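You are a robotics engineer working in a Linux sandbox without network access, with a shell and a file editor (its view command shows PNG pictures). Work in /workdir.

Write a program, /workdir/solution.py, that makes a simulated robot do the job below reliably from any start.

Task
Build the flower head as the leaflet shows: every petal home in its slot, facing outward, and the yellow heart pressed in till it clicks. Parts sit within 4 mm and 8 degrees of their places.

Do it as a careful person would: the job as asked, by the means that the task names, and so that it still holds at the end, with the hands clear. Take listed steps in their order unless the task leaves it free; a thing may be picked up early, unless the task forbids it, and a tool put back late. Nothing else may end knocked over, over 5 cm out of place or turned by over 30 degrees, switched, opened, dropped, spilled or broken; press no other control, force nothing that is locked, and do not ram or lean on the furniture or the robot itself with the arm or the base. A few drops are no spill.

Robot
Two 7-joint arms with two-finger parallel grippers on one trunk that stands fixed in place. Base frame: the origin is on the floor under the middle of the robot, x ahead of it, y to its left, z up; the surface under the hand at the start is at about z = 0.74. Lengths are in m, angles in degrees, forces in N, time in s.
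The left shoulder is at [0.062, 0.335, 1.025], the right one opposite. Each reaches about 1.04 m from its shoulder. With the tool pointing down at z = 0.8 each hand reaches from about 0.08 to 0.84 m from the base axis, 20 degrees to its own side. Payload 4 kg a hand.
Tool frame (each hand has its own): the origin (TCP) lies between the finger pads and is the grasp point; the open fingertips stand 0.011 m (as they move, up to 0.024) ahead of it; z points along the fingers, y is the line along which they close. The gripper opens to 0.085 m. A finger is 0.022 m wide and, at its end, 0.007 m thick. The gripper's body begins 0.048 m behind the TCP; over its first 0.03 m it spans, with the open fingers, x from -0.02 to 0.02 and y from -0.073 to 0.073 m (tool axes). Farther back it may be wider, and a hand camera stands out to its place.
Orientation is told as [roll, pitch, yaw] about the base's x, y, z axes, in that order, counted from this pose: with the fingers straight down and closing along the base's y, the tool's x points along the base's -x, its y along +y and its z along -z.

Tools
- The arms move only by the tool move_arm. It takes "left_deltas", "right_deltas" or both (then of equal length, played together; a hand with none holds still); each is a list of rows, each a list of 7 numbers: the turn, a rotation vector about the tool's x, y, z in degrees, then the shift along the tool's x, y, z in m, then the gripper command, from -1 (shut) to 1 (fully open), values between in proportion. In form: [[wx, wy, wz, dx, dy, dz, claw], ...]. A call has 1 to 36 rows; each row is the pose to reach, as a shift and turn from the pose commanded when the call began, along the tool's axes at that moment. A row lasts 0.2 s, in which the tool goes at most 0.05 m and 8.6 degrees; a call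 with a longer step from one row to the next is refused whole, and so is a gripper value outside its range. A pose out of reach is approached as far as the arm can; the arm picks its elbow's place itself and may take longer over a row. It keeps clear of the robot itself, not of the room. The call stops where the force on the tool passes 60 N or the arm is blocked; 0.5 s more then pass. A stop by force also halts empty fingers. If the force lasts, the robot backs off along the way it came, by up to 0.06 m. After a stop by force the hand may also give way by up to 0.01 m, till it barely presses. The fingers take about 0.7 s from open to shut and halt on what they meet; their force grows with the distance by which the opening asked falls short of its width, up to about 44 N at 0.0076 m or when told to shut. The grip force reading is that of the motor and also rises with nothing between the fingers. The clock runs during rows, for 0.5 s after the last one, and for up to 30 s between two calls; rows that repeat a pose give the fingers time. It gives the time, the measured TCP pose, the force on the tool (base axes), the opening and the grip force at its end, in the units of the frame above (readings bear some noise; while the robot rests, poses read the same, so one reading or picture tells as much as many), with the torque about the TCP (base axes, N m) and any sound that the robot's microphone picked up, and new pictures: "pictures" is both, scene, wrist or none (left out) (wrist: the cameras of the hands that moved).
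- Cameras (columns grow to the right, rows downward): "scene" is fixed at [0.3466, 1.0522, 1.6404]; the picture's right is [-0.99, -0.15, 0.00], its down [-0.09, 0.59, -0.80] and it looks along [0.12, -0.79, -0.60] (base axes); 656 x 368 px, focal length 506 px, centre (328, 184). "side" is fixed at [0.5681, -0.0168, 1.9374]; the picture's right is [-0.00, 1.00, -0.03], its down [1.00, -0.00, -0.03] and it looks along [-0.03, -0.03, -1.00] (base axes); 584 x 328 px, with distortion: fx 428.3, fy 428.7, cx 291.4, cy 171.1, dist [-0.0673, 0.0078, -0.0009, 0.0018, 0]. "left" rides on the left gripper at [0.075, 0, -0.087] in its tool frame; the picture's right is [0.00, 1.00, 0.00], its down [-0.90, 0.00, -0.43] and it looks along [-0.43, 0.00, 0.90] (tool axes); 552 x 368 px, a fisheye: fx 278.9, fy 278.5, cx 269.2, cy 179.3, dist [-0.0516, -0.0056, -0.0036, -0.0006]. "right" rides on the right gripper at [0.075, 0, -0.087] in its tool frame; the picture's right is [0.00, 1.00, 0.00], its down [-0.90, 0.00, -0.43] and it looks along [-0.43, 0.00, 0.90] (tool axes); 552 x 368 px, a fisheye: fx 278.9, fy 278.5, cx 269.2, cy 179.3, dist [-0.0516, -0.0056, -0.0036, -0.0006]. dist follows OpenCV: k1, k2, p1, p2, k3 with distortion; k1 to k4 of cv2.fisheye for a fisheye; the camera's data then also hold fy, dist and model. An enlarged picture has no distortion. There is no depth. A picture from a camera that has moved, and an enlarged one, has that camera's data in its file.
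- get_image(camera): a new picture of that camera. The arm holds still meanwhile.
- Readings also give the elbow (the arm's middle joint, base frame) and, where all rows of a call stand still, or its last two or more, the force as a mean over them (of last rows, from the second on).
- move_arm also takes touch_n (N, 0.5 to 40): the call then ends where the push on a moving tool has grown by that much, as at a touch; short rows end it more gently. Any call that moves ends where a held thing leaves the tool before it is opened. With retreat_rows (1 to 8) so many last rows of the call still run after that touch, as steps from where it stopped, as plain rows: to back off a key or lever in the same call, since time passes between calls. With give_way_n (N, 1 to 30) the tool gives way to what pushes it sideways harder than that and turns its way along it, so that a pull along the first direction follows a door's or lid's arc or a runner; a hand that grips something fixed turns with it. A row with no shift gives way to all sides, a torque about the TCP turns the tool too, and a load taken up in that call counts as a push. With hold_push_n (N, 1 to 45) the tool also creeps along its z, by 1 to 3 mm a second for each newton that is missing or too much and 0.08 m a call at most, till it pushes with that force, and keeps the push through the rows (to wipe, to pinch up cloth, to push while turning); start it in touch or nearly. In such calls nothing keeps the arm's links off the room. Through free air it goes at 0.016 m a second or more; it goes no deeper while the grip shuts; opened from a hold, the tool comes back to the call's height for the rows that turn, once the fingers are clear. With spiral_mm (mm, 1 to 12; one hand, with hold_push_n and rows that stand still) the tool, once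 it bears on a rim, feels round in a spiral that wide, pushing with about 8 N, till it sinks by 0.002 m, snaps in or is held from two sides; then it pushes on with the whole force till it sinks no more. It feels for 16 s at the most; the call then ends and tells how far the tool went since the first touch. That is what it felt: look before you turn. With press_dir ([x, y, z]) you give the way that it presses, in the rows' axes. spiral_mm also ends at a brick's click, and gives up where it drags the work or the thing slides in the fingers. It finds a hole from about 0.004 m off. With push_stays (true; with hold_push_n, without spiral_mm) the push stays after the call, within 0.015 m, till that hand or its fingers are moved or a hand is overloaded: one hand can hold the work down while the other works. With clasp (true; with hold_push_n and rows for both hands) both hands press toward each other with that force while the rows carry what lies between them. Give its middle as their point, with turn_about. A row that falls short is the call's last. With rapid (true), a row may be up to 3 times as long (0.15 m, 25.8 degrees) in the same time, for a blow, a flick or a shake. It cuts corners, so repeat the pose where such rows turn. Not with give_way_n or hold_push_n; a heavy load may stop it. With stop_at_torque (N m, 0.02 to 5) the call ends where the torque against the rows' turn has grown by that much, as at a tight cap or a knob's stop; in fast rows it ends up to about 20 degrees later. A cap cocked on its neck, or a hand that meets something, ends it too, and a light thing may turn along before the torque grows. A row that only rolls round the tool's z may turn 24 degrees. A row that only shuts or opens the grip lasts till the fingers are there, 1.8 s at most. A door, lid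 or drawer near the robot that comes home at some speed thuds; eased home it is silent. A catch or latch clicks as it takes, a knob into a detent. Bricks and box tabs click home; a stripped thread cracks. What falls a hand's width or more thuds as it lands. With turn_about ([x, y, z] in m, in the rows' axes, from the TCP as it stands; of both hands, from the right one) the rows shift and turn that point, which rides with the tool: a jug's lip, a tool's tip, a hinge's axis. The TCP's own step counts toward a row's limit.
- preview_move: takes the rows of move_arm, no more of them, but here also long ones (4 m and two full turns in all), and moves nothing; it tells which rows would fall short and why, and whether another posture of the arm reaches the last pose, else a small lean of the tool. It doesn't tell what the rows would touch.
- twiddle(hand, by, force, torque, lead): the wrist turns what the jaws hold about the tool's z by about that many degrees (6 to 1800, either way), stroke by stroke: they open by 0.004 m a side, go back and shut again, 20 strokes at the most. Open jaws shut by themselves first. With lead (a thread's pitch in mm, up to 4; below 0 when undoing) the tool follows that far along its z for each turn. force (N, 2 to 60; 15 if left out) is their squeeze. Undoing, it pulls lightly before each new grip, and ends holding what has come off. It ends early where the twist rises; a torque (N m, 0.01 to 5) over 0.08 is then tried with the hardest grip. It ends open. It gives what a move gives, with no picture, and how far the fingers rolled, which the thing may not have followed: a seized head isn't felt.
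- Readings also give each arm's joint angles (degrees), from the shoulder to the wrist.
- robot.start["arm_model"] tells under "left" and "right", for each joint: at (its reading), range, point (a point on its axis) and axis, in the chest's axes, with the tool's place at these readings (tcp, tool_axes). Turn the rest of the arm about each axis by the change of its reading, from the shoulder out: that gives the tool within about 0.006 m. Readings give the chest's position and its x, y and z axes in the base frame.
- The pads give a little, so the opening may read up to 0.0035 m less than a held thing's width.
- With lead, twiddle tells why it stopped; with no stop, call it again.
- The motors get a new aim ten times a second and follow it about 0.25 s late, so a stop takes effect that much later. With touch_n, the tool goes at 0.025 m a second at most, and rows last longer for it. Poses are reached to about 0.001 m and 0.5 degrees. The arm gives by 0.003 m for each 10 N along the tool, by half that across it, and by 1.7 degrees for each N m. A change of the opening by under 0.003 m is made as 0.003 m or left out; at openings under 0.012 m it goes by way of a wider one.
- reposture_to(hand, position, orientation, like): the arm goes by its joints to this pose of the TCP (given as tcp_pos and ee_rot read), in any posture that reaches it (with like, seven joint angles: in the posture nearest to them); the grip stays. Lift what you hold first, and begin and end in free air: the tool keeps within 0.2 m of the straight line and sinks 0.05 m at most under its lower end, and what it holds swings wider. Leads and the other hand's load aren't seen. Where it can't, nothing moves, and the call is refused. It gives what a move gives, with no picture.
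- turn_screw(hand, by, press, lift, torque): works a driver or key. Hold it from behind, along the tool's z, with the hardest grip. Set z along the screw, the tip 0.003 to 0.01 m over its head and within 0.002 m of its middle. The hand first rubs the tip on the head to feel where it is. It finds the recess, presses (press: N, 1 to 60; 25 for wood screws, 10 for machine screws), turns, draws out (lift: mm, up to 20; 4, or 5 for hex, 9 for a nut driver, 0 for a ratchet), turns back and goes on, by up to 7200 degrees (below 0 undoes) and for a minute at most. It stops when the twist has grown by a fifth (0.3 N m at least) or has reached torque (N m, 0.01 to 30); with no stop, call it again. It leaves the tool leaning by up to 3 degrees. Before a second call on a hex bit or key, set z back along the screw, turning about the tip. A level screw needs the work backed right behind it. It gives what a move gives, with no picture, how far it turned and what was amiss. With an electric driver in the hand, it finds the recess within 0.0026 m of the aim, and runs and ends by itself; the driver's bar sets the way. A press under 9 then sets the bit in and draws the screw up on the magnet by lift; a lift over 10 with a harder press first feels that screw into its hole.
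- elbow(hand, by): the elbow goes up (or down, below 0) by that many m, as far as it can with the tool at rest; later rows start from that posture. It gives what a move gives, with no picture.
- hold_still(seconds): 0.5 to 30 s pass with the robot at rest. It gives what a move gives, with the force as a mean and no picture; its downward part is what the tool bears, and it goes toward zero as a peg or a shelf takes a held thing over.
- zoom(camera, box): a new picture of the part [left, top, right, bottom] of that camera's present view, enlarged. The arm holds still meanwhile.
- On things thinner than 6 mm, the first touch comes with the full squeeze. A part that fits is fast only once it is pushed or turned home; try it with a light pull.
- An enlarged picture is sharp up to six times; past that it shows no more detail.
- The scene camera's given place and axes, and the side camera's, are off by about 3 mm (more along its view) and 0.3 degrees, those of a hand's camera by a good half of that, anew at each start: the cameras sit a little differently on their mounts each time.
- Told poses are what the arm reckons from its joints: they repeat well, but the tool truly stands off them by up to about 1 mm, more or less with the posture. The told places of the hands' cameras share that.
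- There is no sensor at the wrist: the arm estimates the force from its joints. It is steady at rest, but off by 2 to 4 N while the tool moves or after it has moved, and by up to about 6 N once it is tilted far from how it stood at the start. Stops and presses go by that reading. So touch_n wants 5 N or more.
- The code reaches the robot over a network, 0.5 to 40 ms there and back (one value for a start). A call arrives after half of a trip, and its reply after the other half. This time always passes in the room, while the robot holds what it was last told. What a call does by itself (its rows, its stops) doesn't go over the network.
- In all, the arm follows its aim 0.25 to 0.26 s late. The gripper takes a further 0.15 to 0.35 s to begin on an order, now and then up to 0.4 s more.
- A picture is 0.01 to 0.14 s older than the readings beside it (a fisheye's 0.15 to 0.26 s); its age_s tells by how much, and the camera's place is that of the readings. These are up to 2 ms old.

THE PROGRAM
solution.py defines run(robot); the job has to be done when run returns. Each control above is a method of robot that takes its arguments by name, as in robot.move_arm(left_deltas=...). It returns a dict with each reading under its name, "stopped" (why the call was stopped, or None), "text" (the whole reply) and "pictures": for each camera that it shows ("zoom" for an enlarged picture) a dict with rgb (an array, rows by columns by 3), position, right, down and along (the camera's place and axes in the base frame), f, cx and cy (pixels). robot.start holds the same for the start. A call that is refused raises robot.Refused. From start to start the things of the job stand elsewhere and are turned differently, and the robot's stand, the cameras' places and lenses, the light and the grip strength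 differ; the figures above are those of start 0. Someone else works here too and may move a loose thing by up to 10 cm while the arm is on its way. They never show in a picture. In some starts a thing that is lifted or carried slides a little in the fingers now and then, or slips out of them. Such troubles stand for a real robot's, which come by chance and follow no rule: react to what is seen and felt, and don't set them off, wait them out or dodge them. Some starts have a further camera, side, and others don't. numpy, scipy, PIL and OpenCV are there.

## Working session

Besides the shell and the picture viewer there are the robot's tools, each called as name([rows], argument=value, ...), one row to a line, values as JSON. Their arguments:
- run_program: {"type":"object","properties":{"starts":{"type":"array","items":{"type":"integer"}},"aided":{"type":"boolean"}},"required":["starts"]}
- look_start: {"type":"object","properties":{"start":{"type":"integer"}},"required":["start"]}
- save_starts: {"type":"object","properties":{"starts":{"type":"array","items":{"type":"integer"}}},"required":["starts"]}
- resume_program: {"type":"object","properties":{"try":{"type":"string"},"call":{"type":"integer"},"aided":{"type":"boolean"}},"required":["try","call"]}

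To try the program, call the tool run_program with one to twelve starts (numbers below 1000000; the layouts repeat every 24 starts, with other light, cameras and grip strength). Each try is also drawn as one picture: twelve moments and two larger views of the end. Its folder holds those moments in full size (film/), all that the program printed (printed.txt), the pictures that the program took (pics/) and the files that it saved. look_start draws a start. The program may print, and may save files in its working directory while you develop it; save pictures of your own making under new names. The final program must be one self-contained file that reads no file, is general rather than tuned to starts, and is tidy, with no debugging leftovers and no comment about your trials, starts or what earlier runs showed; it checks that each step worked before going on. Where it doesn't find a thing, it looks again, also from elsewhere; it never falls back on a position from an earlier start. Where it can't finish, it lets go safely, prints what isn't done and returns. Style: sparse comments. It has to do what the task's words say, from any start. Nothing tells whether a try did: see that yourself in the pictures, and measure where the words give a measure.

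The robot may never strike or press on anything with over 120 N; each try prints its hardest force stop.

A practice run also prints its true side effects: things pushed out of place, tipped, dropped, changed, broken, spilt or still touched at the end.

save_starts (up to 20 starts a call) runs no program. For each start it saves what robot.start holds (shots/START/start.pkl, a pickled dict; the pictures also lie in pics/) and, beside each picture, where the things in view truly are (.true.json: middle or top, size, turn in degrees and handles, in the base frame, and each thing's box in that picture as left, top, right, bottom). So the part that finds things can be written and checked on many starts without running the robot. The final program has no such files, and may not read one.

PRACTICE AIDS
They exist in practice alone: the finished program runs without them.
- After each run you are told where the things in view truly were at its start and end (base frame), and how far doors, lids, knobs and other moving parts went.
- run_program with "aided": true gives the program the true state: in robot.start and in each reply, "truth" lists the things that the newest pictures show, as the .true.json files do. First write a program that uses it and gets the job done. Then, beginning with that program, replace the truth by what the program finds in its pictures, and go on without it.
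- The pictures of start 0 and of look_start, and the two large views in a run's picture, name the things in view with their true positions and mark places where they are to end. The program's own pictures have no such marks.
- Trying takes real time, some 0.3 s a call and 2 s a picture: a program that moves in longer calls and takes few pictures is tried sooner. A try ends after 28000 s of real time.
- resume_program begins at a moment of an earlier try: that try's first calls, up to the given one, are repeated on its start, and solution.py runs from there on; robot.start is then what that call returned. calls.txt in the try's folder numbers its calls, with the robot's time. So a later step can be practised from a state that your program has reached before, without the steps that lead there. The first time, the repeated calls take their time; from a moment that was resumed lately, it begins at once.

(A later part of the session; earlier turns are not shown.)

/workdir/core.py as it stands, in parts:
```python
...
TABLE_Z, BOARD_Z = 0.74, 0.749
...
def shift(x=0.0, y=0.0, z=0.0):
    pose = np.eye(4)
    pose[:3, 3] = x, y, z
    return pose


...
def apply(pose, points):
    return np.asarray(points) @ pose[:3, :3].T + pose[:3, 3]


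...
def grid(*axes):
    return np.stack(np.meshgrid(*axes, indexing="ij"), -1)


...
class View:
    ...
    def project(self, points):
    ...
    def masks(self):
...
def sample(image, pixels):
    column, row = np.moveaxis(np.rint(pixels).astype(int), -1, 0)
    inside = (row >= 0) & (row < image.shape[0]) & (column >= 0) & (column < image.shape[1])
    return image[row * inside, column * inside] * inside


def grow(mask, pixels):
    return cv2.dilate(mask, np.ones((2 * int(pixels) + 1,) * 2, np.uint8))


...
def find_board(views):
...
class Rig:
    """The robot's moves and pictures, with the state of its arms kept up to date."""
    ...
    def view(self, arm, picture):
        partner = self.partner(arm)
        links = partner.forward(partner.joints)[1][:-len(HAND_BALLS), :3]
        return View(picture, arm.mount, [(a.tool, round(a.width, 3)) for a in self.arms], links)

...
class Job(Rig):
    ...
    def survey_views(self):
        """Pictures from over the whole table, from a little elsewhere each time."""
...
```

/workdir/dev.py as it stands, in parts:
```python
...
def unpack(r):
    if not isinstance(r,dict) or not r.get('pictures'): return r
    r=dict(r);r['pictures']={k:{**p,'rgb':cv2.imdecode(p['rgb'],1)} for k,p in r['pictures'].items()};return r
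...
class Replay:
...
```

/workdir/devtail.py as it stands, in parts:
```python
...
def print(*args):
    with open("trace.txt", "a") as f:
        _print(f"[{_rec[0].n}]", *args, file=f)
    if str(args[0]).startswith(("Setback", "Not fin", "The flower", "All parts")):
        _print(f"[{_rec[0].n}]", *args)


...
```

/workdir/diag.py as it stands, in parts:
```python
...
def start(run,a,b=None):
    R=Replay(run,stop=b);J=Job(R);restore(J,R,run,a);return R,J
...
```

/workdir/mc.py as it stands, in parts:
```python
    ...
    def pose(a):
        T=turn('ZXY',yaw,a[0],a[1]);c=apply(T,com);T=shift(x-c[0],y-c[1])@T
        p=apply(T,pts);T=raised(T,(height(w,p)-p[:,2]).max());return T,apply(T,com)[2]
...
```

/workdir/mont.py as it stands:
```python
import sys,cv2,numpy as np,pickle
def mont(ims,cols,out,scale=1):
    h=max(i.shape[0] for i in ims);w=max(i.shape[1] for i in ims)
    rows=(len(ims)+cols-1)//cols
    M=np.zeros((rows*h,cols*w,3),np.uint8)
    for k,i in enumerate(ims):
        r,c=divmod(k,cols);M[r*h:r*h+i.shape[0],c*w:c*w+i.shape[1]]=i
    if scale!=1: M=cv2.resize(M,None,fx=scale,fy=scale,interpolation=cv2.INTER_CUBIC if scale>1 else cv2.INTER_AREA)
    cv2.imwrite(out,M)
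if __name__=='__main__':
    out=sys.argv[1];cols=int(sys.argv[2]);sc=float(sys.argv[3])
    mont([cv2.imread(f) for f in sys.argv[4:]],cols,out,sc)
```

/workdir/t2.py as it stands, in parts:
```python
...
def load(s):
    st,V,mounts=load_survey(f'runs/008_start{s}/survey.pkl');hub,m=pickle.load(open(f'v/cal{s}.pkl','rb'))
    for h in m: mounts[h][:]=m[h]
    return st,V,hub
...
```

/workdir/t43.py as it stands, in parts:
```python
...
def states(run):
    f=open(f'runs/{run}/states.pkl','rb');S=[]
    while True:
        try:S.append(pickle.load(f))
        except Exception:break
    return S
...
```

```bash
cd /workdir; cat > t51.py <<'E'
from t43 import *
import glob
for f in sorted(glob.glob('runs/0[34]*_start*/states.pkl')):
    run=f.split('/')[1]
    try:
        S=states(run)
        s=pickle.loads(S[1][1]);w=s['world']
        print(run,S[1][0],w.board[:2,3].round(3),np.degrees(np.arctan2(w.board[1,0],w.board[0,0])).round(1),'hub in board',(apply(inv(w.board),w.hub.pose[:3,3])[:2]*1000).round(),'sunk',sum(t.sunk for t in w.loose),'leaflet',None if w.leaflet is None else (apply(inv(w.board),w.leaflet[:3,3])[:2]*1000).round())
    except Exception as e: print(run,'err',e)
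E
python t51.py
```

```text
034_start48 62 [ 0.554 -0.049] 0.1 hub in board [20. -1.] sunk 13 leaflet [225.  50.]
034_start51 61 [ 0.658 -0.049] -0.2 hub in board [-64.  48.] sunk 11 leaflet [198.  20.]
034_start53 68 [ 0.495 -0.002] -0.9 hub in board [-13.  40.] sunk 13 leaflet [220.   6.]
034_start54 63 [0.509 0.101] 0.1 hub in board [-26.   3.] sunk 13 leaflet [218. -57.]
034_start55 61 [0.559 0.001] -0.0 hub in board [25. 30.] sunk 12 leaflet [207.  21.]
034_start57 64 [0.459 0.101] 0.0 hub in board [-5. 47.] sunk 11 leaflet [208.   3.]
034_start58 61 [0.609 0.051] 0.0 hub in board [21. -1.] sunk 13 leaflet [211. -14.]
034_start59 64 [0.509 0.001] 0.0 hub in board [-92.  60.] sunk 12 leaflet [215.  36.]
035_start58 61 [0.609 0.051] 0.0 hub in board [21. -1.] sunk 13 leaflet [213. -16.]
035_start72 err list index out of range
035_start73 64 [0.458 0.051] 0.1 hub in board [ 9. 34.] sunk 11 leaflet [213. -21.]
035_start74 65 [0.458 0.002] 0.1 hub in board [-57.  75.] sunk 12 leaflet [221. -73.]
035_start75 61 [ 0.659 -0.048] 0.1 hub in board [-66.  49.] sunk 11 leaflet [200.  26.]
035_start76 61 [ 0.609 -0.048] 0.1 hub in board [-144.  -13.] sunk 11 leaflet [209. -24.]
035_start77 68 [ 0.496 -0.003] -1.0 hub in board [-13.  41.] sunk 13 leaflet [222.   7.]
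035_start78 err list index out of range
035_start79 61 [0.558 0.   ] 0.0 hub in board [25. 30.] sunk 12 leaflet [205.  18.]
035_start80 61 [0.607 0.057] -0.3 hub in board [-85. -61.] sunk 15 leaflet [205.  65.]
035_start81 63 [0.46  0.102] 0.0 hub in board [-4. 48.] sunk 11 leaflet [206.   1.]
035_start83 63 [0.509 0.002] -0.1 hub in board [-91.  58.] sunk 12 leaflet [210.  33.]
036_start12 62 [0.457 0.046] -0.2 hub in board [21. -1.] sunk 12 leaflet [201. 102.]
036_start13 63 [ 0.552 -0.073] -0.6 hub in board [21. -2.] sunk 13 leaflet [231.  29.]
036_start14 62 [0.643 0.048] -0.7 hub in board [-68.  74.] sunk 11 leaflet [214. -10.]
036_start15 64 [0.446 0.095] -0.6 hub in board [11. 34.] sunk 11 leaflet [217. -49.]
036_start16 61 [ 0.495 -0.108] 0.7 hub in board [20. -1.] sunk 12 leaflet [234.  51.]
036_start17 61 [0.557 0.027] 0.2 hub in board [  7. -69.] sunk 13 leaflet [224.  22.]
036_start72 62 [ 0.554 -0.049] 0.0 hub in board [21. -1.] sunk 13 leaflet [224.  52.]
036_start78 63 [0.51  0.102] 0.0 hub in board [-25.   3.] sunk 13 leaflet [222. -50.]
037_start14 20 [0.643 0.048] -0.7 hub in board [-68.  73.] sunk 1 leaflet [214. -10.]
038_start102 63 [0.509 0.101] -0.0 hub in board [-26.   2.] sunk 13 leaflet [216. -52.]
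038_start18 62 [ 0.498 -0.043] 1.1 hub in board [21. -1.] sunk 11 leaflet [224.  -4.]
038_start19 62 [0.509 0.051] -0.0 hub in board [21. -1.] sunk 14 leaflet [197. -11.]
038_start20 62 [0.609 0.052] 0.0 hub in board [-144.    9.] sunk 14 leaflet [186. -57.]
038_start21 62 [0.551 0.081] -0.2 hub in board [-78.  61.] sunk 11 leaflet [229.  33.]
038_start22 62 [ 0.552 -0.119] 0.0 hub in board [-122.  -33.] sunk 14 leaflet [222. -70.]
038_start23 62 [0.55  0.074] -0.1 hub in board [21. -2.] sunk 11 leaflet [201.  10.]
038_start38 62 [0.643 0.048] -0.7 hub in board [-69.  74.] sunk 11 leaflet [212.  -7.]
039_start21 10 [0.551 0.081] -0.2 hub in board [-78.  62.] sunk 0 leaflet [229.  33.]
040_start23 6 [0.55  0.074] -0.1 hub in board [17. -2.] sunk 0 leaflet [201.  10.]
041_start23 10 [0.55  0.074] -0.1 hub in board [17. -2.] sunk 0 leaflet [201.  10.]
042_start17 11 [0.557 0.027] 0.2 hub in board [  8. -69.] sunk 0 leaflet [224.  23.]
043_start17 10 [0.557 0.027] 0.2 hub in board [  8. -69.] sunk 0 leaflet [224.  23.]
045_start21 11 [0.551 0.081] -0.2 hub in board [-78.  62.] sunk 0 leaflet [229.  33.]
046_start36 62 [0.456 0.046] -0.2 hub in board [20. -2.] sunk 12 leaflet [198. 101.]
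046_start37 61 [ 0.552 -0.073] -0.6 hub in board [21. -1.] sunk 13 leaflet [231.  28.]
046_start39 64 [0.445 0.095] -0.6 hub in board [11. 33.] sunk 11 leaflet [214. -49.]
046_start40 61 [ 0.495 -0.107] 0.6 hub in board [21. -2.] sunk 12 leaflet [232.  47.]
046_start41 61 [0.56  0.027] 0.2 hub in board [  7. -68.] sunk 13 leaflet [222.  24.]
046_start42 62 [ 0.498 -0.042] 1.0 hub in board [21. -2.] sunk 11 leaflet [223.  -6.]
046_start43 62 [0.509 0.051] -0.0 hub in board [21. -1.] sunk 14 leaflet [196. -12.]
046_start44 62 [0.609 0.052] 0.0 hub in board [-144.    9.] sunk 14 leaflet [184. -57.]
047_start45 62 [0.551 0.08 ] -0.2 hub in board [-77.  61.] sunk 11 leaflet [229.  33.]
047_start46 62 [ 0.552 -0.119] 0.0 hub in board [-122.  -33.] sunk 14 leaflet [221. -73.]
047_start47 62 [0.55  0.073] -0.2 hub in board [21. -2.] sunk 11 leaflet [200.  11.]
047_start60 64 [0.456 0.047] -0.2 hub in board [20. -1.] sunk 12 leaflet [198. 103.]
047_start61 61 [0.38  0.256] 0.0 hub in board [ 192. -331.] sunk 0 leaflet None
047_start62 62 [0.644 0.048] -0.8 hub in board [-68.  73.] sunk 11 leaflet [211.  -8.]
047_start63 64 [0.446 0.094] -0.6 hub in board [11. 34.] sunk 11 leaflet [215. -49.]
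047_start64 62 [ 0.495 -0.106] 0.7 hub in board [21. -1.] sunk 12 leaflet [238.  51.]
```

```bash
cd /workdir; cat > t52.py <<'E'
from dev import *
def first_views(run):
    r=Replay(run);j=Job(r);return j,j.survey_views()
if __name__=='__main__':
    j,V=first_views(sys.argv[1])
    print(find_board(V[:2])[:3,3],find_board(V)[:3,3])
    ims=[]
    for v in [V[k] for k in (0,1,2,4,6,8,10,12)]:
        im=v.picture['rgb'][...,::-1].copy();ims.append(im)
        m=im//3;m[v.masks['wood']>0]=(0,128,255);m[v.masks['grey']>0]=(200,200,200);m[v.masks['yellow']>0]=(0,255,255);m[v.masks['petal']>0]=(0,0,255);m[v.masks['green']>0]=(0,255,0);ims.append(m)
    cv2.imwrite('v/a.png',cv2.resize(np.vstack([np.hstack(ims[k:k+4]) for k in range(0,16,4)]),None,fx=.8,fy=.8,interpolation=cv2.INTER_AREA))
    B=shift(0.552,-0.073,BOARD_Z)
    for v in V:
        p=apply(B,grid(np.linspace(-.17,.17,20),np.linspace(-.42,.42,40),[0]).reshape(-1,3));px=v.project(p);ok=sample(v.clear,px)>0
        c=np.array([sample(v.picture['rgb'][...,k],px) for k in range(3)]).T[ok]+8.
        print(np.median(c,0),np.percentile(np.log(c[:,0]/c[:,1]),[25,50,75]),np.percentile(np.log(c[:,2]/c[:,1]),[25,50,75]),sample(v.masks['wood'],px)[ok].mean(),sample(v.masks['grey'],px)[ok].mean())
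E
python t52.py 047_start61
```

```text
[ 0.553 -0.074  0.749] [0.38  0.256 0.749]
[263. 254. 189.] [0.    0.008 0.265] [-0.327 -0.238 -0.131] 0.16559691912708602 0.1951219512195122
[225. 168. 120.] [0.207 0.237 0.347] [-0.362 -0.338 -0.317] 0.6745098039215687 0.0
[262. 245. 183.] [0.    0.015 0.229] [-0.331 -0.245 -0.069] 0.21592442645074225 0.2213225371120108
[262. 231. 169.] [0.    0.087 0.236] [-0.331 -0.265 -0.119] 0.32093933463796476 0.14481409001956946
[262.  253.  183.5] [0.    0.    0.203] [-0.337 -0.202 -0.1  ] 0.1652542372881356 0.3283898305084746
[262. 260. 201.] [-0.004  0.     0.051] [-0.316 -0.188 -0.028] 0.08490566037735849 0.37358490566037733
[263.  261.  204.5] [0.    0.    0.067] [-0.314 -0.148 -0.012] 0.11320754716981132 0.4339622641509434
[262. 260. 196.] [0.    0.004 0.184] [-0.313 -0.174 -0.019] 0.13944723618090452 0.38316582914572866
[247. 181. 133.] [0.195 0.237 0.388] [-0.354 -0.331 -0.294] 0.6590296495956873 0.0
[240.5 176.  125.5] [0.207 0.241 0.409] [-0.353 -0.331 -0.297] 0.6639676113360324 0.0
[239. 169. 120.] [0.187 0.236 0.316] [-0.367 -0.336 -0.314] 0.6501079913606912 0.0
[262. 200. 147.] [0.079 0.174 0.27 ] [-0.36  -0.332 -0.313] 0.6361904761904762 0.0038095238095238095
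[231.5 169.  122.5] [0.191 0.224 0.311] [-0.366 -0.336 -0.317] 0.6787974683544303 0.0
[259.  190.  137.5] [0.169 0.225 0.326] [-0.361 -0.335 -0.313] 0.6675062972292192 0.0
```

View /workdir/v/a.png

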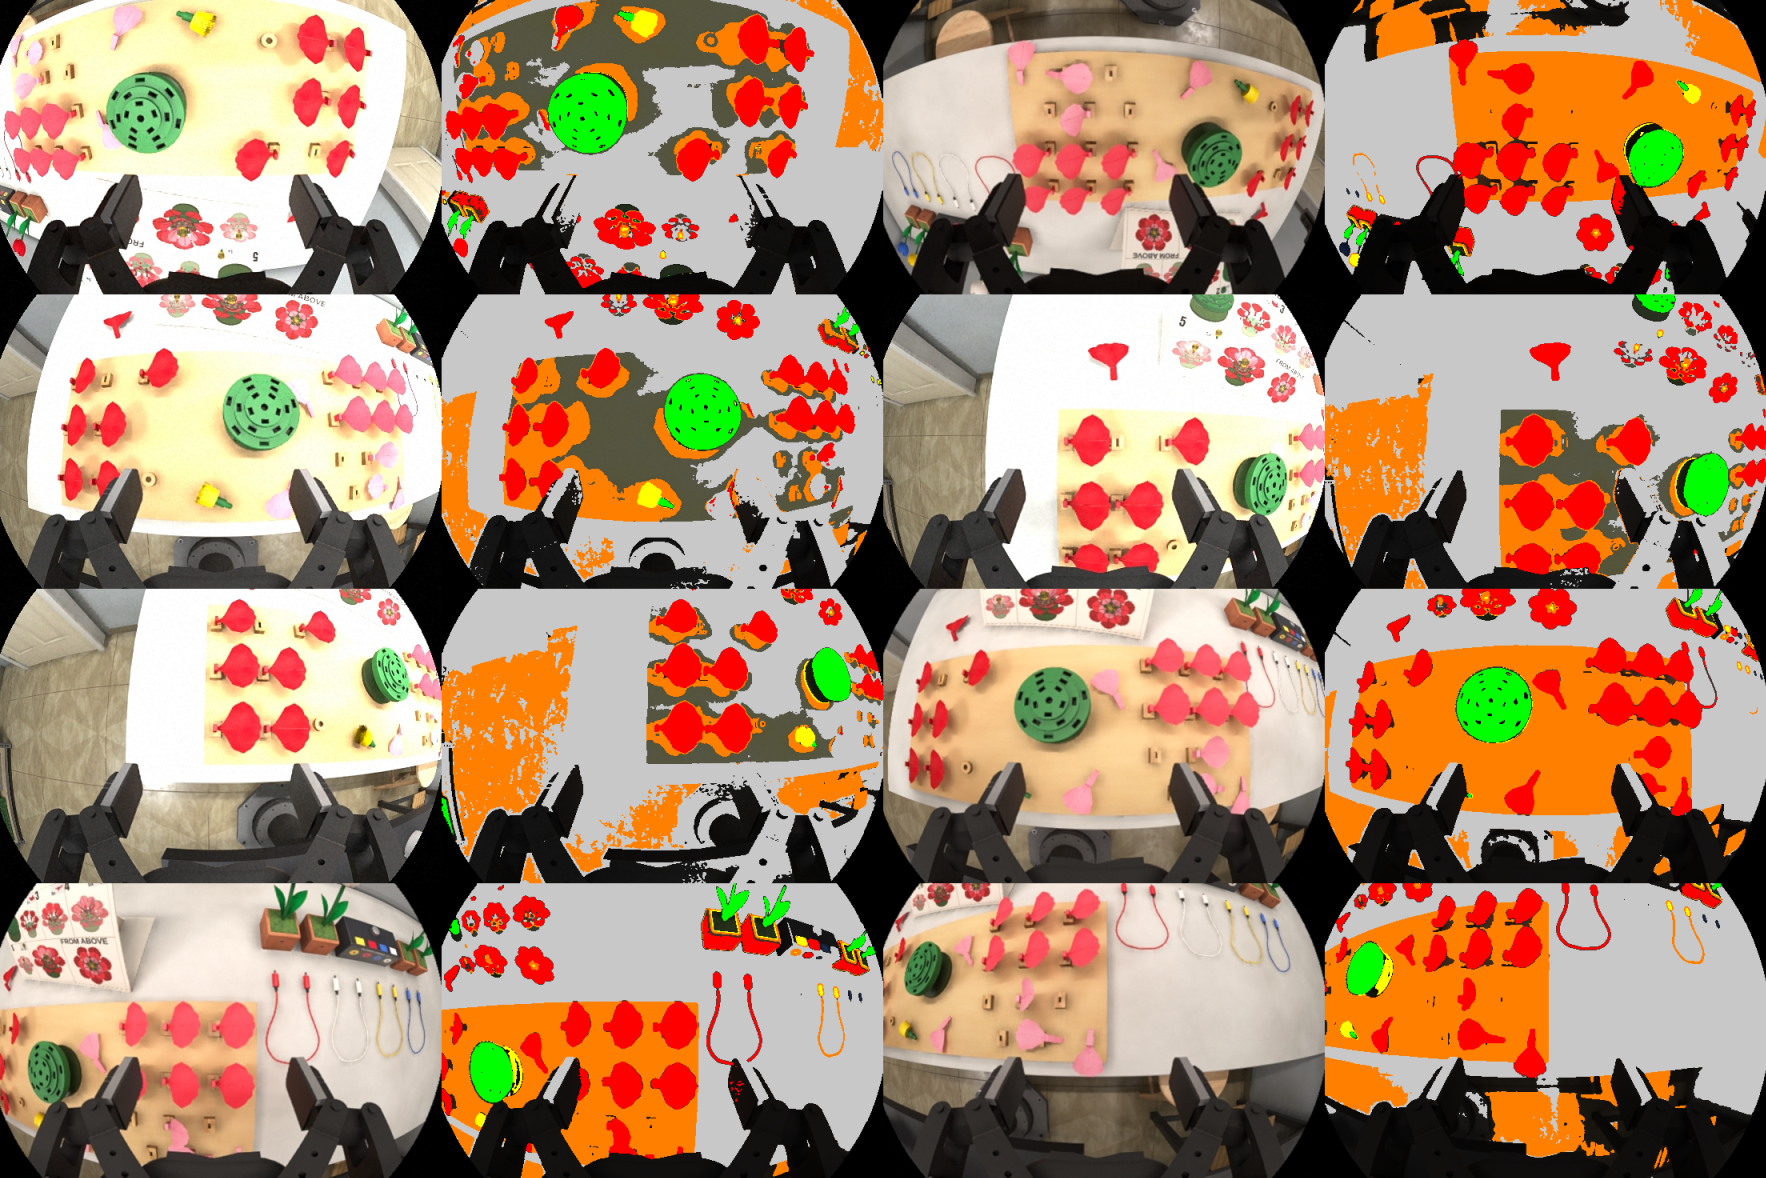

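```bash
cd /workdir; ls shots | sort -n | tr '\n' ' '; ls shots/0 shots/0/pics; head -c 900 shots/0/pics/000_left.true.json; df -h /workdir | tail -1; du -sh runs shots
```

```text
0 1 2 3 4 5 6 7 8 9 10 11 shots/0:
pics
start.pkl

shots/0/pics:
000_left.json
000_left.png
000_left.true.json
000_right.json
000_right.png
000_right.true.json
000_scene.json
000_scene.png
000_scene.true.json
000_side.json
000_side.png
000_side.true.json
{"time_s": 0.0, "things": [{"name": "flower hub", "centre": [0.575, -0.05, 0.792], "size": [0.134, 0.134, 0.087], "yaw": -90.0, "tilt": 0, "foot_top_z": [0.749, 0.836], "box": [158, 135, 240, 226]}, {"name": "large flower petal", "centre": [0.441, 0.33, 0.774], "size": [0.084, 0.087, 0.054], "yaw": -90.0, "tilt": 3, "foot_top_z": [0.745, 0.803], "box": [407, 78, 450, 137]}, {"name": "large flower petal", "centre": [0.554, 0.33, 0.774], "size": [0.084, 0.087, 0.054], "yaw": -90.0, "tilt": 3, "foot_top_z": [0.745, 0.803], "box": [401, 146, 437, 195]}, {"name": "large flower petal", "centre": [0.723, 0.351, 0.749], "size": [0.084, 0.087, 0.054], "yaw": -87.0, "tilt": 25, "foot_top_z": [0.706, 0.791], "box": [389, 220, 420, 242]}, {"name": "large flower petal", "centre": [0.441, 0.236, 0.774], "size": [0.084, 0.087, 0.054], "yaw": -90.0, "tilt": 3, "foot_top_z": [0.745, 0.803], "box": [355, /dev/vda        252G   13G   69G  16% /
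12G	runs
45M	shots
```

save_starts(starts=[1000,1001,1002,1003,1004,1005,1006,1007,1008,1009,1010,1011,1012,1013,1014,1015,1016,1017,1018,1019])

```text
shots/1000: start.pkl, pics/000_scene.true.json, pics/000_right.true.json, pics/000_left.true.json, pics/000_side.true.json
shots/1001: start.pkl, pics/000_scene.true.json, pics/000_right.true.json, pics/000_left.true.json, pics/000_side.true.json
shots/1002: start.pkl, pics/000_scene.true.json, pics/000_right.true.json, pics/000_left.true.json, pics/000_side.true.json
shots/1003: start.pkl, pics/000_scene.true.json, pics/000_right.true.json, pics/000_left.true.json, pics/000_side.true.json
shots/1004: start.pkl, pics/000_scene.true.json, pics/000_right.true.json, pics/000_left.true.json, pics/000_side.true.json
shots/1005: start.pkl, pics/000_scene.true.json, pics/000_right.true.json, pics/000_left.true.json, pics/000_side.true.json
shots/1006: start.pkl, pics/000_scene.true.json, pics/000_right.true.json, pics/000_left.true.json, pics/000_side.true.json
shots/1007: start.pkl, pics/000_scene.true.json, pics/000_right.true.json, pics/000_left.true.json, pics/000_side.true.json
shots/1008: start.pkl, pics/000_scene.true.json, pics/000_right.true.json, pics/000_left.true.json, pics/000_side.true.json
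shots/1009: start.pkl, pics/000_scene.true.json, pics/000_right.true.json, pics/000_left.true.json, pics/000_side.true.json
shots/1010: start.pkl, pics/000_scene.true.json, pics/000_right.true.json, pics/000_left.true.json, pics/000_side.true.json
shots/1011: start.pkl, pics/000_scene.true.json, pics/000_right.true.json, pics/000_left.true.json, pics/000_side.true.json
shots/1012: start.pkl, pics/000_scene.true.json, pics/000_right.true.json, pics/000_left.true.json, pics/000_side.true.json
shots/1013: start.pkl, pics/000_scene.true.json, pics/000_right.true.json, pics/000_left.true.json, pics/000_side.true.json
shots/1014: start.pkl, pics/000_scene.true.json, pics/000_right.true.json, pics/000_left.true.json, pics/000_side.true.json
shots/1015: start.pkl, pics/000_scene.true.json, pics/000_right.true.json, pics/000_left.true.json, pics/000_side.true.json
shots/1016: start.pkl, pics/000_scene.true.json, pics/000_right.true.json, pics/000_left.true.json, pics/000_side.true.json
shots/1017: start.pkl, pics/000_scene.true.json, pics/000_right.true.json, pics/000_left.true.json, pics/000_side.true.json
shots/1018: start.pkl, pics/000_scene.true.json, pics/000_right.true.json, pics/000_left.true.json, pics/000_side.true.json
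shots/1019: start.pkl, pics/000_scene.true.json, pics/000_right.true.json, pics/000_left.true.json, pics/000_side.true.json
```

save_starts(starts=[1020,1021,1022,1023,1024,1025,1026,1027,1028,1029,1030,1031,1032,1033,1034,1035,1036,1037,1038,1039])

```text
shots/1020: start.pkl, pics/000_scene.true.json, pics/000_right.true.json, pics/000_left.true.json, pics/000_side.true.json
shots/1021: start.pkl, pics/000_scene.true.json, pics/000_right.true.json, pics/000_left.true.json, pics/000_side.true.json
shots/1022: start.pkl, pics/000_scene.true.json, pics/000_right.true.json, pics/000_left.true.json, pics/000_side.true.json
shots/1023: start.pkl, pics/000_scene.true.json, pics/000_right.true.json, pics/000_left.true.json, pics/000_side.true.json
shots/1024: start.pkl, pics/000_scene.true.json, pics/000_right.true.json, pics/000_left.true.json, pics/000_side.true.json
shots/1025: start.pkl, pics/000_scene.true.json, pics/000_right.true.json, pics/000_left.true.json, pics/000_side.true.json
shots/1026: start.pkl, pics/000_scene.true.json, pics/000_right.true.json, pics/000_left.true.json, pics/000_side.true.json
shots/1027: start.pkl, pics/000_scene.true.json, pics/000_right.true.json, pics/000_left.true.json, pics/000_side.true.json
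shots/1028: start.pkl, pics/000_scene.true.json, pics/000_right.true.json, pics/000_left.true.json, pics/000_side.true.json
shots/1029: start.pkl, pics/000_scene.true.json, pics/000_right.true.json, pics/000_left.true.json, pics/000_side.true.json
shots/1030: start.pkl, pics/000_scene.true.json, pics/000_right.true.json, pics/000_left.true.json, pics/000_side.true.json
shots/1031: start.pkl, pics/000_scene.true.json, pics/000_right.true.json, pics/000_left.true.json, pics/000_side.true.json
shots/1032: start.pkl, pics/000_scene.true.json, pics/000_right.true.json, pics/000_left.true.json, pics/000_side.true.json
shots/1033: start.pkl, pics/000_scene.true.json, pics/000_right.true.json, pics/000_left.true.json, pics/000_side.true.json
shots/1034: start.pkl, pics/000_scene.true.json, pics/000_right.true.json, pics/000_left.true.json, pics/000_side.true.json
shots/1035: start.pkl, pics/000_scene.true.json, pics/000_right.true.json, pics/000_left.true.json, pics/000_side.true.json
shots/1036: start.pkl, pics/000_scene.true.json, pics/000_right.true.json, pics/000_left.true.json, pics/000_side.true.json
shots/1037: start.pkl, pics/000_scene.true.json, pics/000_right.true.json, pics/000_left.true.json, pics/000_side.true.json
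shots/1038: start.pkl, pics/000_scene.true.json, pics/000_right.true.json, pics/000_left.true.json, pics/000_side.true.json
shots/1039: start.pkl, pics/000_scene.true.json, pics/000_right.true.json, pics/000_left.true.json, pics/000_side.true.json
```

save_starts(starts=[1040,1041,1042,1043,1044,1045,1046,1047,1048,1049,1050,1051,1052,1053,1054,1055,1056,1057,1058,1059])

```text
shots/1040: start.pkl, pics/000_scene.true.json, pics/000_right.true.json, pics/000_left.true.json, pics/000_side.true.json
shots/1041: start.pkl, pics/000_scene.true.json, pics/000_right.true.json, pics/000_left.true.json, pics/000_side.true.json
shots/1042: start.pkl, pics/000_scene.true.json, pics/000_right.true.json, pics/000_left.true.json, pics/000_side.true.json
shots/1043: start.pkl, pics/000_scene.true.json, pics/000_right.true.json, pics/000_left.true.json, pics/000_side.true.json
shots/1044: start.pkl, pics/000_scene.true.json, pics/000_right.true.json, pics/000_left.true.json, pics/000_side.true.json
shots/1045: start.pkl, pics/000_scene.true.json, pics/000_right.true.json, pics/000_left.true.json, pics/000_side.true.json
shots/1046: start.pkl, pics/000_scene.true.json, pics/000_right.true.json, pics/000_left.true.json, pics/000_side.true.json
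shots/1047: start.pkl, pics/000_scene.true.json, pics/000_right.true.json, pics/000_left.true.json, pics/000_side.true.json
shots/1048: start.pkl, pics/000_scene.true.json, pics/000_right.true.json, pics/000_left.true.json, pics/000_side.true.json
shots/1049: start.pkl, pics/000_scene.true.json, pics/000_right.true.json, pics/000_left.true.json, pics/000_side.true.json
shots/1050: start.pkl, pics/000_scene.true.json, pics/000_right.true.json, pics/000_left.true.json, pics/000_side.true.json
shots/1051: start.pkl, pics/000_scene.true.json, pics/000_right.true.json, pics/000_left.true.json, pics/000_side.true.json
shots/1052: start.pkl, pics/000_scene.true.json, pics/000_right.true.json, pics/000_left.true.json, pics/000_side.true.json
shots/1053: start.pkl, pics/000_scene.true.json, pics/000_right.true.json, pics/000_left.true.json, pics/000_side.true.json
shots/1054: start.pkl, pics/000_scene.true.json, pics/000_right.true.json, pics/000_left.true.json, pics/000_side.true.json
shots/1055: start.pkl, pics/000_scene.true.json, pics/000_right.true.json, pics/000_left.true.json, pics/000_side.true.json
shots/1056: start.pkl, pics/000_scene.true.json, pics/000_right.true.json, pics/000_left.true.json, pics/000_side.true.json
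shots/1057: start.pkl, pics/000_scene.true.json, pics/000_right.true.json, pics/000_left.true.json, pics/000_side.true.json
shots/1058: start.pkl, pics/000_scene.true.json, pics/000_right.true.json, pics/000_left.true.json, pics/000_side.true.json
shots/1059: start.pkl, pics/000_scene.true.json, pics/000_right.true.json, pics/000_left.true.json, pics/000_side.true.json
```

save_starts(starts=[1060,1061,1062,1063,1064,1065,1066,1067,1068,1069,1070,1071,1072,1073,1074,1075,1076,1077,1078,1079])

```text
shots/1060: start.pkl, pics/000_scene.true.json, pics/000_right.true.json, pics/000_left.true.json, pics/000_side.true.json
shots/1061: start.pkl, pics/000_scene.true.json, pics/000_right.true.json, pics/000_left.true.json, pics/000_side.true.json
shots/1062: start.pkl, pics/000_scene.true.json, pics/000_right.true.json, pics/000_left.true.json, pics/000_side.true.json
shots/1063: start.pkl, pics/000_scene.true.json, pics/000_right.true.json, pics/000_left.true.json, pics/000_side.true.json
shots/1064: start.pkl, pics/000_scene.true.json, pics/000_right.true.json, pics/000_left.true.json, pics/000_side.true.json
shots/1065: start.pkl, pics/000_scene.true.json, pics/000_right.true.json, pics/000_left.true.json, pics/000_side.true.json
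shots/1066: start.pkl, pics/000_scene.true.json, pics/000_right.true.json, pics/000_left.true.json, pics/000_side.true.json
shots/1067: start.pkl, pics/000_scene.true.json, pics/000_right.true.json, pics/000_left.true.json, pics/000_side.true.json
shots/1068: start.pkl, pics/000_scene.true.json, pics/000_right.true.json, pics/000_left.true.json, pics/000_side.true.json
shots/1069: start.pkl, pics/000_scene.true.json, pics/000_right.true.json, pics/000_left.true.json, pics/000_side.true.json
shots/1070: start.pkl, pics/000_scene.true.json, pics/000_right.true.json, pics/000_left.true.json, pics/000_side.true.json
shots/1071: start.pkl, pics/000_scene.true.json, pics/000_right.true.json, pics/000_left.true.json, pics/000_side.true.json
shots/1072: start.pkl, pics/000_scene.true.json, pics/000_right.true.json, pics/000_left.true.json, pics/000_side.true.json
shots/1073: start.pkl, pics/000_scene.true.json, pics/000_right.true.json, pics/000_left.true.json, pics/000_side.true.json
shots/1074: start.pkl, pics/000_scene.true.json, pics/000_right.true.json, pics/000_left.true.json, pics/000_side.true.json
shots/1075: start.pkl, pics/000_scene.true.json, pics/000_right.true.json, pics/000_left.true.json, pics/000_side.true.json
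shots/1076: start.pkl, pics/000_scene.true.json, pics/000_right.true.json, pics/000_left.true.json, pics/000_side.true.json
shots/1077: start.pkl, pics/000_scene.true.json, pics/000_right.true.json, pics/000_left.true.json, pics/000_side.true.json
shots/1078: start.pkl, pics/000_scene.true.json, pics/000_right.true.json, pics/000_left.true.json, pics/000_side.true.json
shots/1079: start.pkl, pics/000_scene.true.json, pics/000_right.true.json, pics/000_left.true.json, pics/000_side.true.json
```

save_starts(starts=[1080,1081,1082,1083,1084,1085,1086,1087,1088,1089,1090,1091,1092,1093,1094,1095,1096,1097,1098,1099])

```text
shots/1080: start.pkl, pics/000_scene.true.json, pics/000_right.true.json, pics/000_left.true.json, pics/000_side.true.json
shots/1081: start.pkl, pics/000_scene.true.json, pics/000_right.true.json, pics/000_left.true.json, pics/000_side.true.json
shots/1082: start.pkl, pics/000_scene.true.json, pics/000_right.true.json, pics/000_left.true.json, pics/000_side.true.json
shots/1083: start.pkl, pics/000_scene.true.json, pics/000_right.true.json, pics/000_left.true.json, pics/000_side.true.json
shots/1084: start.pkl, pics/000_scene.true.json, pics/000_right.true.json, pics/000_left.true.json, pics/000_side.true.json
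shots/1085: start.pkl, pics/000_scene.true.json, pics/000_right.true.json, pics/000_left.true.json, pics/000_side.true.json
shots/1086: start.pkl, pics/000_scene.true.json, pics/000_right.true.json, pics/000_left.true.json, pics/000_side.true.json
shots/1087: start.pkl, pics/000_scene.true.json, pics/000_right.true.json, pics/000_left.true.json, pics/000_side.true.json
shots/1088: start.pkl, pics/000_scene.true.json, pics/000_right.true.json, pics/000_left.true.json, pics/000_side.true.json
shots/1089: start.pkl, pics/000_scene.true.json, pics/000_right.true.json, pics/000_left.true.json, pics/000_side.true.json
shots/1090: start.pkl, pics/000_scene.true.json, pics/000_right.true.json, pics/000_left.true.json, pics/000_side.true.json
shots/1091: start.pkl, pics/000_scene.true.json, pics/000_right.true.json, pics/000_left.true.json, pics/000_side.true.json
shots/1092: start.pkl, pics/000_scene.true.json, pics/000_right.true.json, pics/000_left.true.json, pics/000_side.true.json
shots/1093: start.pkl, pics/000_scene.true.json, pics/000_right.true.json, pics/000_left.true.json, pics/000_side.true.json
shots/1094: start.pkl, pics/000_scene.true.json, pics/000_right.true.json, pics/000_left.true.json, pics/000_side.true.json
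shots/1095: start.pkl, pics/000_scene.true.json, pics/000_right.true.json, pics/000_left.true.json, pics/000_side.true.json
shots/1096: start.pkl, pics/000_scene.true.json, pics/000_right.true.json, pics/000_left.true.json, pics/000_side.true.json
shots/1097: start.pkl, pics/000_scene.true.json, pics/000_right.true.json, pics/000_left.true.json, pics/000_side.true.json
shots/1098: start.pkl, pics/000_scene.true.json, pics/000_right.true.json, pics/000_left.true.json, pics/000_side.true.json
shots/1099: start.pkl, pics/000_scene.true.json, pics/000_right.true.json, pics/000_left.true.json, pics/000_side.true.json
```

save_starts(starts=[1100,1101,1102,1103,1104,1105,1106,1107,1108,1109,1110,1111,1112,1113,1114,1115,1116,1117,1118,1119])

```text
shots/1100: start.pkl, pics/000_scene.true.json, pics/000_right.true.json, pics/000_left.true.json, pics/000_side.true.json
shots/1101: start.pkl, pics/000_scene.true.json, pics/000_right.true.json, pics/000_left.true.json, pics/000_side.true.json
shots/1102: start.pkl, pics/000_scene.true.json, pics/000_right.true.json, pics/000_left.true.json, pics/000_side.true.json
shots/1103: start.pkl, pics/000_scene.true.json, pics/000_right.true.json, pics/000_left.true.json, pics/000_side.true.json
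shots/1104: start.pkl, pics/000_scene.true.json, pics/000_right.true.json, pics/000_left.true.json, pics/000_side.true.json
shots/1105: start.pkl, pics/000_scene.true.json, pics/000_right.true.json, pics/000_left.true.json, pics/000_side.true.json
shots/1106: start.pkl, pics/000_scene.true.json, pics/000_right.true.json, pics/000_left.true.json, pics/000_side.true.json
shots/1107: start.pkl, pics/000_scene.true.json, pics/000_right.true.json, pics/000_left.true.json, pics/000_side.true.json
shots/1108: start.pkl, pics/000_scene.true.json, pics/000_right.true.json, pics/000_left.true.json, pics/000_side.true.json
shots/1109: start.pkl, pics/000_scene.true.json, pics/000_right.true.json, pics/000_left.true.json, pics/000_side.true.json
shots/1110: start.pkl, pics/000_scene.true.json, pics/000_right.true.json, pics/000_left.true.json, pics/000_side.true.json
shots/1111: start.pkl, pics/000_scene.true.json, pics/000_right.true.json, pics/000_left.true.json, pics/000_side.true.json
shots/1112: start.pkl, pics/000_scene.true.json, pics/000_right.true.json, pics/000_left.true.json, pics/000_side.true.json
shots/1113: start.pkl, pics/000_scene.true.json, pics/000_right.true.json, pics/000_left.true.json, pics/000_side.true.json
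shots/1114: start.pkl, pics/000_scene.true.json, pics/000_right.true.json, pics/000_left.true.json, pics/000_side.true.json
shots/1115: start.pkl, pics/000_scene.true.json, pics/000_right.true.json, pics/000_left.true.json, pics/000_side.true.json
shots/1116: start.pkl, pics/000_scene.true.json, pics/000_right.true.json, pics/000_left.true.json, pics/000_side.true.json
shots/1117: start.pkl, pics/000_scene.true.json, pics/000_right.true.json, pics/000_left.true.json, pics/000_side.true.json
shots/1118: start.pkl, pics/000_scene.true.json, pics/000_right.true.json, pics/000_left.true.json, pics/000_side.true.json
shots/1119: start.pkl, pics/000_scene.true.json, pics/000_right.true.json, pics/000_left.true.json, pics/000_side.true.json
```

```bash
cd /workdir; cat > t53.py <<'E'
from t43 import *
import glob,json
# board pose per layout, from earlier runs
B={}
for f in sorted(glob.glob('runs/0[234]*_start*/states.pkl')):
    run=f.split('/')[1];n=int(run.split('start')[1])
    if run=='047_start61':continue
    try:
        s=pickle.loads(states(run)[1][1]);B[n%24]=s['world'].board
    except Exception as e: pass
print(sorted(B));pickle.dump(B,open('v/boards.pkl','wb'))
E
python t53.py
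```

```text
[0, 1, 2, 3, 4, 5, 6, 7, 8, 9, 10, 11, 12, 13, 14, 15, 16, 17, 18, 19, 20, 21, 22, 23]
```

```bash
cd /workdir; cat > t54.py <<'E'
from t43 import *
import glob,json
B=pickle.load(open('v/boards.pkl','rb'))
def starts():
    for d in sorted(glob.glob('shots/1???')):
        yield int(d.split('/')[1]),pickle.load(open(d+'/start.pkl','rb'))
    seen=set()
    for f in sorted(glob.glob('runs/0[234]*_start*/log.pkl')):
        run=f.split('/')[1];n=int(run.split('start')[1])
        if n in seen:continue
        st=unpack(pickle.load(open(f,'rb'))[2])
        if st.get('time_s',0)>0 or not st.get('pictures'):continue
        seen.add(n);yield n,st
def start_views(st):
    class R: start=st
    j=Rig(R);return [j.view(a,a.lens) for a in j.arms]
if __name__=='__main__':
    rows=[]
    for n,st in starts():
        for h,v in zip('lr',start_views(st)):
            p=apply(B[n%24],grid(np.linspace(-.17,.17,30),np.linspace(-.42,.42,60),[0]).reshape(-1,3));px=v.project(p);ok=(sample(v.clear,px)>0)
            ok&=sample(grow(v.masks['petal']|v.masks['green'],2),px)==0
            c=np.array([sample(v.picture['rgb'][...,k],px) for k in range(3)]).T[ok]
            if ok.sum()>50: rows.append((np.median(c[:,2]),n,h,ok.sum(),np.median(c,0),round((c[:,0]>=250).mean(),2),round((c[:,1]>=250).mean(),2),round(sample(v.masks['wood'],px)[ok].mean(),2)))
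    rows.sort(key=lambda r:r[0])
    print(len(rows))
    for r in rows[:8]+rows[-45:]:print(*r[1:])
E
python t54.py
```

```text
376
1019 r 1103 [164. 122.  81.] 0.0 0.0 0.93
57 l 1076 [166. 130.  86.] 0.0 0.0 0.98
57 r 1208 [161. 128.  86.] 0.0 0.0 0.97
1066 l 980 [182.  134.5  87. ] 0.0 0.0 0.93
1094 r 1017 [174. 136.  90.] 0.0 0.0 0.95
1072 r 1014 [170. 136.  91.] 0.0 0.0 0.95
6 r 1209 [178. 142.  91.] 0.0 0.0 0.98
50 r 1049 [165. 134.  92.] 0.0 0.0 0.98
22 l 1104 [253. 215. 153.] 0.68 0.0 0.98
44 r 1080 [242. 206. 153.] 0.2 0.0 0.98
1079 r 1124 [247.  206.  153.5] 0.4 0.0 0.98
1026 l 1160 [254. 218. 154.] 0.63 0.08 0.83
27 l 961 [223. 194. 154.] 0.0 0.0 0.98
1117 r 1088 [253.  211.5 155. ] 0.59 0.0 0.93
48 l 1051 [255. 216. 155.] 0.76 0.01 0.94
1087 r 1071 [242. 212. 156.] 0.18 0.0 0.96
14 l 944 [237. 208. 156.] 0.02 0.0 0.98
44 l 982 [230. 204. 156.] 0.0 0.0 0.93
1012 l 1087 [226. 208. 157.] 0.0 0.0 0.72
1071 l 1195 [243. 210. 157.] 0.34 0.0 0.99
1093 l 991 [255. 224. 157.] 0.76 0.01 0.92
45 l 1073 [228. 202. 157.] 0.01 0.0 0.98
1007 l 1148 [223. 203. 158.] 0.0 0.0 0.86
1050 l 1133 [251. 213. 158.] 0.52 0.02 0.93
1054 r 1085 [228. 205. 158.] 0.0 0.0 0.96
1086 r 1200 [242. 208. 158.] 0.38 0.0 0.93
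1084 l 967 [248. 208. 159.] 0.46 0.0 0.98
1107 l 1018 [238.  215.5 159. ] 0.0 0.0 0.8
1042 l 1011 [252. 218. 162.] 0.57 0.0 0.96
11 l 1128 [242. 209. 162.] 0.33 0.0 0.99
1001 l 1049 [254. 218. 163.] 0.64 0.0 0.98
1079 l 1132 [249. 220. 163.] 0.46 0.0 0.98
76 l 1041 [237. 209. 164.] 0.07 0.0 0.98
39 l 967 [254. 219. 164.] 0.69 0.0 0.91
72 l 1064 [255.  228.  164.5] 0.79 0.07 0.75
1105 l 1200 [254. 222. 165.] 0.77 0.06 0.82
30 l 1126 [249. 224. 166.] 0.5 0.0 0.88
30 r 1215 [254. 228. 166.] 0.75 0.16 0.72
80 l 887 [241. 213. 166.] 0.01 0.0 0.98
1112 r 1038 [255. 233. 167.] 0.82 0.27 0.58
1107 r 1060 [255. 232. 168.] 0.84 0.2 0.61
1025 l 1052 [249. 218. 169.] 0.49 0.0 0.97
31 l 1015 [253. 221. 169.] 0.61 0.0 0.94
75 l 989 [254. 228. 169.] 0.74 0.01 0.88
1076 r 1115 [254. 237. 174.] 0.81 0.28 0.56
1080 l 1014 [255. 238. 177.] 0.81 0.2 0.56
58 l 1037 [255. 233. 177.] 0.8 0.14 0.65
1059 l 985 [254. 238. 180.] 0.76 0.32 0.53
1054 l 1101 [254. 235. 182.] 0.67 0.04 0.76
1076 l 1078 [255. 253. 188.] 0.91 0.62 0.3
61 l 1134 [255. 254. 192.] 0.9 0.7 0.21
1037 l 1080 [254. 242. 199.] 0.63 0.42 0.47
1013 r 1216 [255. 255. 201.] 0.93 0.73 0.2
```

```bash
cd /workdir; cat > t55.py <<'E'
from t54 import *
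def maskim(v):
    im=v.picture['rgb'][...,::-1].copy()
    m=im//3;m[v.masks['wood']>0]=(0,128,255);m[v.masks['grey']>0]=(200,200,200);m[v.masks['yellow']>0]=(0,255,255);m[v.masks['petal']>0]=(0,0,255);m[v.masks['green']>0]=(0,255,0)
    return im,m
if __name__=='__main__':
    ims=[]
    for key in sys.argv[1:]:
        st=pickle.load(open(f'shots/{key[:-1]}/start.pkl','rb'));v=start_views(st)['lr'.index(key[-1])]
        ims+=maskim(v)
    while len(ims)%4:ims.append(ims[0]*0)
    cv2.imwrite('v/a.png',cv2.resize(np.vstack([np.hstack(ims[k:k+4]) for k in range(0,len(ims),4)]),None,fx=.85,fy=.85,interpolation=cv2.INTER_AREA))
E
python t55.py 1013r 1037l 1076l 1076r 1054l 1059l
```

```text
(no output)
```

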